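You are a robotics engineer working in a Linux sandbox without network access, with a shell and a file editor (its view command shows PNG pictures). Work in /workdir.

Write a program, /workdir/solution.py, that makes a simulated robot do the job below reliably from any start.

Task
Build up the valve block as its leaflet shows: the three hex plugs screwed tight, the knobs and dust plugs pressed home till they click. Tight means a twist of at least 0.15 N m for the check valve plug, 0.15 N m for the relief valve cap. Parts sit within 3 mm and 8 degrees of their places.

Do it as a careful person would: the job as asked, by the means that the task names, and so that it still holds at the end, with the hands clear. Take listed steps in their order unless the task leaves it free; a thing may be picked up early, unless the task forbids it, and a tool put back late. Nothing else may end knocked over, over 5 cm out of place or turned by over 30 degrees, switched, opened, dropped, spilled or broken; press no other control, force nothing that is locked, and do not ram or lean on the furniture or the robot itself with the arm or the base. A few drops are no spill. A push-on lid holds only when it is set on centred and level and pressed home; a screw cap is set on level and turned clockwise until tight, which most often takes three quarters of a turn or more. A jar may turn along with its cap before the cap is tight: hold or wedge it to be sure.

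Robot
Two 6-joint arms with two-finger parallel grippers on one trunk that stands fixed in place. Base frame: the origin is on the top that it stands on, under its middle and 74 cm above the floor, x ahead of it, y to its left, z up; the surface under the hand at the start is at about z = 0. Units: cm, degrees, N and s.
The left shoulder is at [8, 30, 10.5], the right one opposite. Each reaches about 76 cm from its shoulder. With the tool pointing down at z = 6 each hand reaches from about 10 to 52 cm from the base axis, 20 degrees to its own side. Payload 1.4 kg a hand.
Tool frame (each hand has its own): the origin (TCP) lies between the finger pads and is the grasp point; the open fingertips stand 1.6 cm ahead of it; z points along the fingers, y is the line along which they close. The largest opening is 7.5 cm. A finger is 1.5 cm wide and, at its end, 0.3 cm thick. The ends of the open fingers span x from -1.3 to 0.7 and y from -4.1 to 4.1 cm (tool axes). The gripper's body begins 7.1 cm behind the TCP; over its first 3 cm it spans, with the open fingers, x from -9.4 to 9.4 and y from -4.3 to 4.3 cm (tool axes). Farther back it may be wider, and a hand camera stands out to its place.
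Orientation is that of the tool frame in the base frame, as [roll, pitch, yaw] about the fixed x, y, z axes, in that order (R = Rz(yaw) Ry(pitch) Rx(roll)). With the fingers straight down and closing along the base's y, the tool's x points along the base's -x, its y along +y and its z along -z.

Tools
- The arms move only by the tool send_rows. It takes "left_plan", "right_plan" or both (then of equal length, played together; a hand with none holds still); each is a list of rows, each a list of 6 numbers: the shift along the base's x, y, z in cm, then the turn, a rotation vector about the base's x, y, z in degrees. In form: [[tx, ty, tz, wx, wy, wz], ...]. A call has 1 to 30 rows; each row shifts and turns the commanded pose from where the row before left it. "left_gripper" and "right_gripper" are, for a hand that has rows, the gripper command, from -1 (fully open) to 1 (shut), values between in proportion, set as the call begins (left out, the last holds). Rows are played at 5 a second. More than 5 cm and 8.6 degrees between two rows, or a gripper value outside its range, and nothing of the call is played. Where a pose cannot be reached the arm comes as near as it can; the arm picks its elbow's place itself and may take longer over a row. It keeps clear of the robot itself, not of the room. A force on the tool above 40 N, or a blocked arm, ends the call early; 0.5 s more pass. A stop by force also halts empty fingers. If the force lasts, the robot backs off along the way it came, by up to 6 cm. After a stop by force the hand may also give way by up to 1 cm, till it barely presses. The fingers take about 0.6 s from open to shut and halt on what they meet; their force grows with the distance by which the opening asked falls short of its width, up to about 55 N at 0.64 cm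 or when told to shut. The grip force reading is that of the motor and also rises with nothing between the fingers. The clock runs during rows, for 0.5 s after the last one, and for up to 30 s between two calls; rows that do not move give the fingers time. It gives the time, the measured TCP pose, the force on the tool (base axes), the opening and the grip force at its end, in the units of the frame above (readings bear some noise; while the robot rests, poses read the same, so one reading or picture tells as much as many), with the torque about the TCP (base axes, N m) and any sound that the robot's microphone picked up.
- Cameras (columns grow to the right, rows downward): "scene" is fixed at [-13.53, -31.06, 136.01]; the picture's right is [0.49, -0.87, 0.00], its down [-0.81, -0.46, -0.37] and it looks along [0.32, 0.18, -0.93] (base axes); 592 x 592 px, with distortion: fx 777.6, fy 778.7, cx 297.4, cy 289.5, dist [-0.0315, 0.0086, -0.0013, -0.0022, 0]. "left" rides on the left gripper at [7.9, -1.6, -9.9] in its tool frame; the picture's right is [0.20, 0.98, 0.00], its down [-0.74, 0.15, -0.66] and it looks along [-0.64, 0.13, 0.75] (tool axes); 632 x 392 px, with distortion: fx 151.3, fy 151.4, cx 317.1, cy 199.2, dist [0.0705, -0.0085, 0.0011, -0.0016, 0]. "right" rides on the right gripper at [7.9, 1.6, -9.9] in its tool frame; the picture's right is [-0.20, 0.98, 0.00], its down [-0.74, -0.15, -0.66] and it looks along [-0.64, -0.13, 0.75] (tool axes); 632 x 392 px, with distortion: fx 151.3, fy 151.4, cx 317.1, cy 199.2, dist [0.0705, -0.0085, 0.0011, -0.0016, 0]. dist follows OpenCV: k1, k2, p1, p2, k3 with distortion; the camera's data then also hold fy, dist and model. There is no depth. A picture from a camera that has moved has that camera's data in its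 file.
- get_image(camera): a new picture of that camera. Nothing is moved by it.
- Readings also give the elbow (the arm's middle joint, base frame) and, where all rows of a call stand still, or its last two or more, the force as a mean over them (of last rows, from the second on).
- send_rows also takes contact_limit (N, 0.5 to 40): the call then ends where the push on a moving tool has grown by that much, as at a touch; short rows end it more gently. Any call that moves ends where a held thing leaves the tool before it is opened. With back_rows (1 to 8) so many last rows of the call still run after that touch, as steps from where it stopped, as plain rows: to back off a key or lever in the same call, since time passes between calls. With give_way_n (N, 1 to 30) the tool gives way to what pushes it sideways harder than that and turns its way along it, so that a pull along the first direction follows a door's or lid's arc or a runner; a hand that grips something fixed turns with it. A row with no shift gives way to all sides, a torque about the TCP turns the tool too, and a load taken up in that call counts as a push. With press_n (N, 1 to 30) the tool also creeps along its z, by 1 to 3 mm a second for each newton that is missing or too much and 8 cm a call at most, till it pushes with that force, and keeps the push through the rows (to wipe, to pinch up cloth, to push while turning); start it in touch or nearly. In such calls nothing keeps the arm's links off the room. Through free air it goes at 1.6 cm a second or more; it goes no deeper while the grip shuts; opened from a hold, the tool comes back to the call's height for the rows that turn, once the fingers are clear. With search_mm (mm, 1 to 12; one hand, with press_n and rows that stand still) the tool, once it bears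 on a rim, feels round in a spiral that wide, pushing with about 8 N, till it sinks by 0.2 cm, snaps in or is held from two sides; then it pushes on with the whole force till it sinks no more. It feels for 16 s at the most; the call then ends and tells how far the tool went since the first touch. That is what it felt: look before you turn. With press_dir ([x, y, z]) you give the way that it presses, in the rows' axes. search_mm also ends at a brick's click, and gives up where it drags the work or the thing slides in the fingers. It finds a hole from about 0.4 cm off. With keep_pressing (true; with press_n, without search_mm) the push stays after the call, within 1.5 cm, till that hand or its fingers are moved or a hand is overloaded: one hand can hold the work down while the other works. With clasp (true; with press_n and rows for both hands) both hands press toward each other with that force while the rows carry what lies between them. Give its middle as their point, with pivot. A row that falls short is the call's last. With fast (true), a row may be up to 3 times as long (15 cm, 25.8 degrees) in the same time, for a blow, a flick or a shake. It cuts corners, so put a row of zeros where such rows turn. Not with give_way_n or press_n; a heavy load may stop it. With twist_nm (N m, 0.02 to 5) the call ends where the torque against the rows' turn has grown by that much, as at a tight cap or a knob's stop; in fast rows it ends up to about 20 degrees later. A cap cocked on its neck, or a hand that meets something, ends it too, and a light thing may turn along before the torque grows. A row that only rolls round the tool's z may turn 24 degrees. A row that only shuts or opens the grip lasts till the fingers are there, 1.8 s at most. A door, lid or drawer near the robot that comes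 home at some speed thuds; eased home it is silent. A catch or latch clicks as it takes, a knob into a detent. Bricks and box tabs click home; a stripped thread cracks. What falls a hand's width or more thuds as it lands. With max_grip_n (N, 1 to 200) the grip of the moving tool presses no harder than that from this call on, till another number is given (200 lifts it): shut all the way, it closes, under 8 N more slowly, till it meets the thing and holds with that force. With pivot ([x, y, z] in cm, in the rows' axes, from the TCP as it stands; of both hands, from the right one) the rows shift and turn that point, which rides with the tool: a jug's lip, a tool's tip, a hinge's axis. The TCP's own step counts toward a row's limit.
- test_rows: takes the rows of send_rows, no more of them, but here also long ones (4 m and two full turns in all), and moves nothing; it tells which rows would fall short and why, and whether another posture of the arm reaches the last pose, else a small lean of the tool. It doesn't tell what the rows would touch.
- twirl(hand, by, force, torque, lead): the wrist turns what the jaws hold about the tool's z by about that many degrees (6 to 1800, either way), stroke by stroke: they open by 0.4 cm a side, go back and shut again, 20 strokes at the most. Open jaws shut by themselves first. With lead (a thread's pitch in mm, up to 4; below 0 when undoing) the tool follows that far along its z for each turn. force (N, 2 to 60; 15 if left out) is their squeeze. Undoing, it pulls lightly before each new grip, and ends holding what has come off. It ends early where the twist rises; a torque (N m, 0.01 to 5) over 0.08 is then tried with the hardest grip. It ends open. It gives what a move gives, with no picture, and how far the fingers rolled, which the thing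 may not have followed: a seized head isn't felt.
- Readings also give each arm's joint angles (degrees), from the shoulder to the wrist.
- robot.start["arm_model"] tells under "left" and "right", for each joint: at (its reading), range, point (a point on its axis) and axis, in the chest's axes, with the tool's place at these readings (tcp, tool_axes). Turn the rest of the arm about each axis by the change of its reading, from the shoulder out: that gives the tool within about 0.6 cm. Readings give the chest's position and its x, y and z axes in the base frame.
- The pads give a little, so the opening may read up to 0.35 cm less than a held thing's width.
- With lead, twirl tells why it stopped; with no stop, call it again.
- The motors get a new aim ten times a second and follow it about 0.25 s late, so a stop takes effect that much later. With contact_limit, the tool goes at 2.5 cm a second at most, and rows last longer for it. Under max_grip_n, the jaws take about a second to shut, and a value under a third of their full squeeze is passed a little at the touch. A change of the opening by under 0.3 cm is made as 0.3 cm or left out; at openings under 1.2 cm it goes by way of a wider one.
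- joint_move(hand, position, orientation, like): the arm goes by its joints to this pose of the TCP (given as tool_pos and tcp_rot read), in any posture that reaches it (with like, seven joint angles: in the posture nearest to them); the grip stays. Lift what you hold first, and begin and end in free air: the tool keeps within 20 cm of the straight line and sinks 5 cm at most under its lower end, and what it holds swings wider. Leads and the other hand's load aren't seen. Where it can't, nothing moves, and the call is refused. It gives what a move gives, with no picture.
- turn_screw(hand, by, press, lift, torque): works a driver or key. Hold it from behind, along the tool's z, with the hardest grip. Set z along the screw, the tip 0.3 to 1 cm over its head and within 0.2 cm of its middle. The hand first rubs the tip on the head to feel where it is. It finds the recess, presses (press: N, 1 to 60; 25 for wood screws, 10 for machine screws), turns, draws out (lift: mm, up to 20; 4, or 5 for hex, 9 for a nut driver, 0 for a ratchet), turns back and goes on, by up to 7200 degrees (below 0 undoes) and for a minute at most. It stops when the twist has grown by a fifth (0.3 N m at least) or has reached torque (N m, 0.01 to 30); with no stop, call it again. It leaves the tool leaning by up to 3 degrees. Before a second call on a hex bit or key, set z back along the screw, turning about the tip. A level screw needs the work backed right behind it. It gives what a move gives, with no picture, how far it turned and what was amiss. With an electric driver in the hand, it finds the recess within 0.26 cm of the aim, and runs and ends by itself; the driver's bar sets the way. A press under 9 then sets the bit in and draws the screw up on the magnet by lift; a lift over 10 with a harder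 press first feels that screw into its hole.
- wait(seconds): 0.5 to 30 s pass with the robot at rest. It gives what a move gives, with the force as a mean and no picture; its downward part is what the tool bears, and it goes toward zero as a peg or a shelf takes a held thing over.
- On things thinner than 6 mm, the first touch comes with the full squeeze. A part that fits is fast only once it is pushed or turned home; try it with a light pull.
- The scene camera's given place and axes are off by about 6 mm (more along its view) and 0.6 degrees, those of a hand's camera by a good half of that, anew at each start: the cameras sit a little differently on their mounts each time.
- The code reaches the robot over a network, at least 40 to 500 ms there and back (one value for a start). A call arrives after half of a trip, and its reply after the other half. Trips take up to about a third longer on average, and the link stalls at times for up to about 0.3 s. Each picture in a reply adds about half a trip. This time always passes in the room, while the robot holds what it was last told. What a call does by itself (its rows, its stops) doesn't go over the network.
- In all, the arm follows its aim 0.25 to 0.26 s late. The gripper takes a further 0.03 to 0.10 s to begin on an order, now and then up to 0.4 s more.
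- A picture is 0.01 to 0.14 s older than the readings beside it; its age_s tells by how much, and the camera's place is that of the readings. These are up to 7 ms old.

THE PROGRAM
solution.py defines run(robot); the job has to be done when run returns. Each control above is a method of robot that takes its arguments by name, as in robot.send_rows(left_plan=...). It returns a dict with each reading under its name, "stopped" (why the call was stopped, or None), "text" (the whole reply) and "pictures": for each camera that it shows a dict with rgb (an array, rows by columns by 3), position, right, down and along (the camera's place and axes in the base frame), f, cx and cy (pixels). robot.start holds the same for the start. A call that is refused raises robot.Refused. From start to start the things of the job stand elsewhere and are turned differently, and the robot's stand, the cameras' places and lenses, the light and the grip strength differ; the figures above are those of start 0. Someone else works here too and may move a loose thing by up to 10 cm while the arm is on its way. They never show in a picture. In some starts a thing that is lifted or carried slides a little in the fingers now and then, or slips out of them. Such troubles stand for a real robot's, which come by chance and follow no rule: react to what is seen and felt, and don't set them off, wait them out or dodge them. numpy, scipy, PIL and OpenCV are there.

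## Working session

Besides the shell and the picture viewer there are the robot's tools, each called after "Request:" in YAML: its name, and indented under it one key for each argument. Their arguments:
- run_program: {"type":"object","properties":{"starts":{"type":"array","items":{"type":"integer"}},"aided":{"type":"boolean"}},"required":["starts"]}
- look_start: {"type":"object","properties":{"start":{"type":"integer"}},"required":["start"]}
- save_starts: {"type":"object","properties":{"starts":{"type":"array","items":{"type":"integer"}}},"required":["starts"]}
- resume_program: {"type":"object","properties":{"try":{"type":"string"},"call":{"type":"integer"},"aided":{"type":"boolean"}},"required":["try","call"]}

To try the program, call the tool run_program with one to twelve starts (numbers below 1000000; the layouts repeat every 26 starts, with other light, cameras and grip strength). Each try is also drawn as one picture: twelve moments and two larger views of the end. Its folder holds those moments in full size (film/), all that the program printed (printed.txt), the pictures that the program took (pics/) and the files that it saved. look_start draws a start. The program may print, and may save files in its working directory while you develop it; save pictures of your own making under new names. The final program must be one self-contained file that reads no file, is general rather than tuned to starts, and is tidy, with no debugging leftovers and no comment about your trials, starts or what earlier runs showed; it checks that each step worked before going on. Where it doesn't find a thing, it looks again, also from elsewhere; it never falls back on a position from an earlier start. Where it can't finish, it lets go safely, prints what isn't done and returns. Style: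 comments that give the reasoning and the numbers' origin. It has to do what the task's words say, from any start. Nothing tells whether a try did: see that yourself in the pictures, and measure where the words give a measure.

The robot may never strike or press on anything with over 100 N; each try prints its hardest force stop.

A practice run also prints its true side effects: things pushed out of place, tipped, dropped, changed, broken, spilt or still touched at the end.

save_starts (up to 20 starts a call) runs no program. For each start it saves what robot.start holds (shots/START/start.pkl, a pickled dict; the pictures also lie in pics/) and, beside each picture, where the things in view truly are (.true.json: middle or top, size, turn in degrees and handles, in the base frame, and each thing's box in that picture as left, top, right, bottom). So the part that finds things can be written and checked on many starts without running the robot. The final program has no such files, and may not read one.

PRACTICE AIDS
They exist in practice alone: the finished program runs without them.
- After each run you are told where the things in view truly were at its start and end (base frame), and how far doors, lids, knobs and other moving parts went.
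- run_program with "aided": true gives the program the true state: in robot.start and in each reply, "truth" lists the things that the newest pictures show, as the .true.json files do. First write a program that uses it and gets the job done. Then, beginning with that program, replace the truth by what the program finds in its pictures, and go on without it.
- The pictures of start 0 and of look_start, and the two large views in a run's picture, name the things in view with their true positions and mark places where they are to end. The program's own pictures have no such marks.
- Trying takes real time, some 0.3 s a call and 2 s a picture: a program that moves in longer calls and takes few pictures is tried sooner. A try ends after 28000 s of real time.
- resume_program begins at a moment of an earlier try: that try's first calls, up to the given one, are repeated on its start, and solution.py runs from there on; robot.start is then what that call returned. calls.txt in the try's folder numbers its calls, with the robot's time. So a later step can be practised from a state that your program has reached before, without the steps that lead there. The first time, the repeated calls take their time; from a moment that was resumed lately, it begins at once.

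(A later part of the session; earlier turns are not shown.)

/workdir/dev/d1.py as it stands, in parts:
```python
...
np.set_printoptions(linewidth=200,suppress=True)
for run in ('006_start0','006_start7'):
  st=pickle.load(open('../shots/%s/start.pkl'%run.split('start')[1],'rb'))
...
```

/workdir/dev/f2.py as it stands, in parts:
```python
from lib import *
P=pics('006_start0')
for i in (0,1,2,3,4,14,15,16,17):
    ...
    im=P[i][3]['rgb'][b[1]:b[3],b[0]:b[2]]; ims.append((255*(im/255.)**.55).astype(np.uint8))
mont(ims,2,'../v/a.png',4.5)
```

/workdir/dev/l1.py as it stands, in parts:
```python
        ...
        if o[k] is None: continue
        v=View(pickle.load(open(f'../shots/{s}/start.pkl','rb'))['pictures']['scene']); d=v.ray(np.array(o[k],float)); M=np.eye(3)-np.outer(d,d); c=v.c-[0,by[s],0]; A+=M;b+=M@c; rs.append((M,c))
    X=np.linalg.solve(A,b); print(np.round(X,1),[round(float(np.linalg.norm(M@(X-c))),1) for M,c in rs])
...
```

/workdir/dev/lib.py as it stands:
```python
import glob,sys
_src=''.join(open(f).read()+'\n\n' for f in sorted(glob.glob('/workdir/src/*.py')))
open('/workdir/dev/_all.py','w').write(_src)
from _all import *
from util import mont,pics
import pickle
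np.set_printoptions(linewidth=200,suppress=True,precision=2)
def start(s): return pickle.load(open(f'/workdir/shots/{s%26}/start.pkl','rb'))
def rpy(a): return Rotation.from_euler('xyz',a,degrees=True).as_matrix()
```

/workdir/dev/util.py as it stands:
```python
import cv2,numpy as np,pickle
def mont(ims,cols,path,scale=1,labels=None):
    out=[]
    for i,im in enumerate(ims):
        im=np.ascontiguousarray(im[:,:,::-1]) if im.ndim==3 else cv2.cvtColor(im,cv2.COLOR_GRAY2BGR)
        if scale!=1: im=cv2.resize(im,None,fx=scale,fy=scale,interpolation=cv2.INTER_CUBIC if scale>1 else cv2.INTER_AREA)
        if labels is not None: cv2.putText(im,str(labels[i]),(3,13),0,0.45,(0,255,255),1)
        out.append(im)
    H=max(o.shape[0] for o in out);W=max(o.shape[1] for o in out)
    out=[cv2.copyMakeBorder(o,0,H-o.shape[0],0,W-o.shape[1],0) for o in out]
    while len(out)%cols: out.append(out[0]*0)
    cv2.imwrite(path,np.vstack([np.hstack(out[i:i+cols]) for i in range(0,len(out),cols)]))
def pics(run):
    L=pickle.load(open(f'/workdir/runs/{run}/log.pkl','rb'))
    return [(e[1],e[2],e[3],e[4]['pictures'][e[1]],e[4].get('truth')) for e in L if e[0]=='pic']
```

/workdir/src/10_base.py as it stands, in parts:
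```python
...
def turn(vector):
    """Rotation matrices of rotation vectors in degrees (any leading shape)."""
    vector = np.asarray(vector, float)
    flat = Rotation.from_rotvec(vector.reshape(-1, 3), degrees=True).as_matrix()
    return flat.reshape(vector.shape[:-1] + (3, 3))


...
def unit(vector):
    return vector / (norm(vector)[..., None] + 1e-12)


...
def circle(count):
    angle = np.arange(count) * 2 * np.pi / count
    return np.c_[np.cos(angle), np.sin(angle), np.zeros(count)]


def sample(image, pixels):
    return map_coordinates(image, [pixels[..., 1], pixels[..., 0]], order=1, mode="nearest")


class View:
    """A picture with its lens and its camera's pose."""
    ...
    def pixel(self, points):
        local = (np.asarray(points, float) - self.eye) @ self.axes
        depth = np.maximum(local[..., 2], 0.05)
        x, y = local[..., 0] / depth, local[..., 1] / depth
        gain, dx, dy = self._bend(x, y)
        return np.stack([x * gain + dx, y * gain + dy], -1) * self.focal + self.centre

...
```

View /workdir/v/a.png

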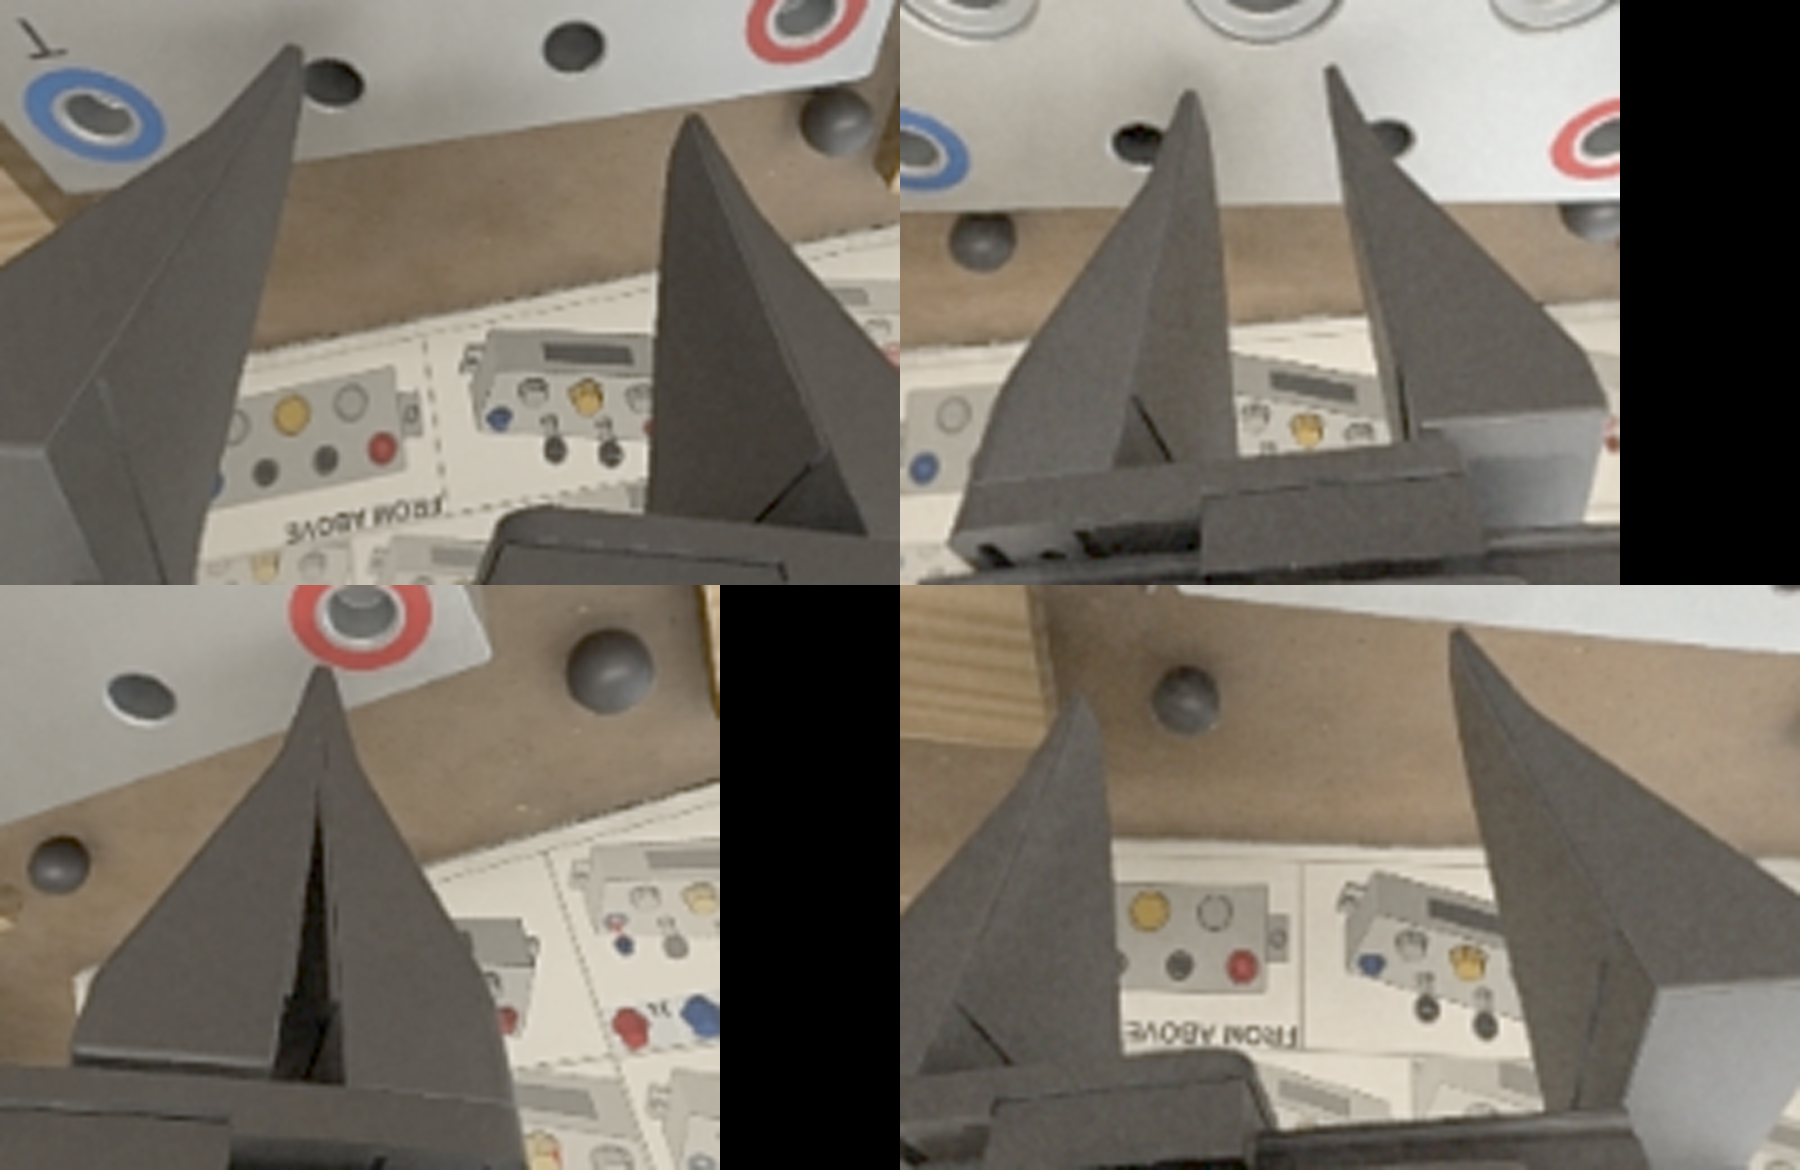

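```bash
cd /workdir/dev && cat > f3.py <<'E'
from lib import *
from scipy.sparse import lil_matrix
data=[]  # (group, hand, view, width)
for s in range(26):
    st=start(s)
    for h in('left','right'): data.append(((s,h),h,View(st['pictures'][h]),st[h+'_width']))
for run,s in(('006_start0',0),('006_start7',7),('007_start0',0)):
    for h,tag,r,p,_ in pics(run):
        if tag!='other': data.append(((s,h),h,View(p),r[h+'_width']))
groups=sorted(set(d[0] for d in data))
def mount(h,x):
    R=Rotation.from_euler('xyz',[-41.03,0,78.3 if h=='left' else 101.7],degrees=True).as_matrix()
    return np.array([7.9,-1.62 if h=='left' else 1.62,-9.91])+R@x[:3],R@turn(x[3:])
ZO=np.array([1.5,0.5,-0.5,-1.5,-3,-4.3]); ZI=np.array([1.5,0.5,-1,-2.5])
g0=np.r_[[.25,.45,.65,1.05,1.65,2.2],0.65,0.65,[-.6,-1.5,-2.8,-4.1],[0,0.02,.08,.15],1.6]
def outline(g,w):
    P=[];T=[];N=[]
    for sg in(1,-1):
        z=np.linspace(1.3,-4.2,24); c=lambda z:np.c_[np.interp(-z,[-1.6,4.5],g[6:8]),sg*(w/2+np.interp(-z,-ZO,g[:6])),z]
        P.append(c(z));T.append(c(z+.02)-c(z));N.append(np.tile([0,sg,0],(24,1)))
        P.append(np.array([[g[6]-.05,sg*(w/2+.1),g[16]]]*3));T.append(np.array([[0,.02,0]]*3));N.append(np.array([[0,0,1]]*3))
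        if w>4.5:
            z=np.linspace(1.3,-2.4,14); c=lambda z:np.c_[np.interp(-z,-ZI,g[8:12]),sg*(w/2+np.interp(-z,-ZI,g[12:16])),z]
            P.append(c(z));T.append(c(z+.02)-c(z));N.append(np.tile([0,-sg,0],(14,1)))
    return np.vstack(P),np.vstack(T),np.vstack(N)
def setv(v,h,x): v.eye,v.axes=mount(h,x); return v
def meas(v,P,T,N,rng):
    if 'l' not in v.cache:
        f=v.rgb.astype(np.float32); v.cache['l']=f.mean(-1)+.5*(f[...,0]-f[...,2])
    uv=v.pixel(P); t=v.pixel(P+T)-uv; n=unit(np.c_[t[:,1],-t[:,0]]); n*=np.sign(((v.pixel(P+N*.05)-uv)*n).sum(1))[:,None]
    t=np.arange(-rng-1,rng+1.01,.25); pr=sample(v.cache['l'],uv[:,None]+n[:,None]*t[None,:,None])
    g=pr[:,6:]-pr[:,:-6]; tt=t[3:-3]; k=np.clip((g/(pr[:,:-6]+10)*np.exp(-.5*(tt/rng)**2)).argmax(1),1,len(tt)-2); i=np.arange(len(P))
    for _ in range(3): k=np.clip(k+(g[i,k+1]>g[i,k])-(g[i,k-1]>g[i,k]).astype(int),1,len(tt)-2)
    a,b,c=g[i,k-1],g[i,k],g[i,k+1]; off=tt[k]+.25*np.clip(.5*(a-c)/np.minimum(a-2*b+c,-1e-6),-1,1)
    return uv+n*off[:,None],n,b>12
g=g0.copy(); X={k:np.zeros(6) for k in groups}
sig=np.array([.3,.3,.6,.35,.35,.35])
for it,rng in enumerate((12,8,5,3,2,1.5,1.5)):
    M=[meas(setv(v,h,X[k]),*outline(g,w),rng) for k,h,v,w in data]
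    free=it>=2
    def res(d,m,g,x): return ((setv(d[2],d[1],x).pixel(outline(g,d[3])[0][m[2]])-m[0][m[2]])*m[1][m[2]]).sum(1)
    if not free:
        for k in groups:
            X[k]=least_squares(lambda x:np.r_[np.concatenate([res(d,m,g,x) for d,m in zip(data,M) if d[0]==k]),x/sig*1.5],X[k],loss='cauchy',f_scale=rng/4).x
        continue
    def f(x): return np.concatenate([res(d,m,x[:17],x[17+6*groups.index(d[0]):][:6]) for d,m in zip(data,M)]+[(x[17:].reshape(-1,6)/sig*.3).ravel(),(x[:17]-g0)*2,x[17:].reshape(-1,6).mean(0)/sig*np.sqrt(52)*2,[(x[16]-1.6)*50]])
    ns=np.cumsum([0]+[m[2].sum() for m in M]); x0=np.r_[g,np.concatenate([X[k] for k in groups])]
    for gn in range(4):
        r0=f(x0); J=np.zeros((len(r0),len(x0)))
        for j in range(17): x=x0.copy();x[j]+=1e-4;J[:,j]=(f(x)-r0)/1e-4
        for j in range(6):
            x=x0.copy();x[17+j::6]+=1e-4;d=(f(x)-r0)/1e-4
            for i,dd in enumerate(data): J[ns[i]:ns[i+1],17+6*groups.index(dd[0])+j]=d[ns[i]:ns[i+1]]
            for i in range(52): J[ns[-1]+6*i+j,17+6*i+j]=.3/sig[j]; J[ns[-1]+312+17+j,17+6*i+j]=2/sig[j]/np.sqrt(52)
        w=np.ones(len(r0)); w[:ns[-1]]=1/(1+(r0[:ns[-1]]/(rng/4))**2)
        x0=x0-np.linalg.solve(J.T@(J*w[:,None]),J.T@(w*r0))
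    g=x0[:17]; X={k:x0[17+6*i:23+6*i] for i,k in enumerate(groups)}
    print(g,np.median(abs(r0[:ns[-1]])))
A=np.array([X[k] for k in groups]); print(A.mean(0),A.std(0),A.min(0),A.max(0))
for k in((0,'left'),(0,'right'),(7,'left'),(7,'right')): print(k,X[k],mount(k[1],X[k])[0])
pickle.dump((g,X),open('f3.pkl','wb'))
ims=[]
for i in (2,15,55,54,67,30):
    k,h,v,w=data[i]; uv=setv(v,h,X[k]).pixel(outline(g,w)[0]); im=cv2.resize(v.rgb[155:275,215:425],None,fx=3,fy=3,interpolation=cv2.INTER_CUBIC)
    for u in uv: cv2.circle(im,tuple(np.round((u-[215,155]+.5)*3-.5).astype(int)),1,(0,255,0),-1)
    ims.append(im)
mont(ims,3,'../v/a.png')
E
time python3 f3.py
```

```text
[ 0.2   0.39  0.51  0.8   1.43  1.94  0.65  0.72 -0.55 -1.4  -2.79 -4.12 -0.04 -0.06  0.02  0.11  1.61] 0.161942756116079
[ 0.2   0.38  0.53  0.76  1.37  1.89  0.67  0.78 -0.49 -1.34 -2.68 -4.01 -0.03 -0.05  0.02  0.11  1.57] 0.1493178782894165
[ 0.21  0.38  0.53  0.74  1.35  1.86  0.67  0.81 -0.48 -1.34 -2.66 -3.94 -0.02 -0.04  0.02  0.1   1.56] 0.13959062975398012
[ 0.22  0.38  0.53  0.74  1.34  1.84  0.67  0.82 -0.5  -1.35 -2.66 -3.94 -0.02 -0.04  0.02  0.11  1.57] 0.13351128631688536
[ 0.22  0.39  0.53  0.74  1.34  1.84  0.66  0.83 -0.5  -1.35 -2.66 -3.94 -0.02 -0.04  0.02  0.11  1.57] 0.1336748965221418
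[ 0.02 -0.01  0.07  0.    0.01 -0.  ] [0.23 0.21 0.5  0.19 0.24 0.21] [-0.48 -0.5  -2.13 -0.62 -0.66 -0.4 ] [0.58 0.47 1.01 0.46 0.44 0.36]
(0, 'left') [ 0.58 -0.02  0.53  0.03  0.05  0.35] [ 7.69 -0.98 -9.49]
(0, 'right') [-0.36  0.05 -0.2  -0.31  0.2  -0.15] [  8.06   1.29 -10.09]
(7, 'left') [-0.18 -0.11 -0.2   0.2  -0.66  0.22] [ 8.08 -1.84 -9.99]
(7, 'right') [-0.09  0.12 -0.73  0.09  0.18 -0.12] [  8.3    1.61 -10.53]
real	0m15.312s
user	0m17.479s
sys	0m0.312s
```

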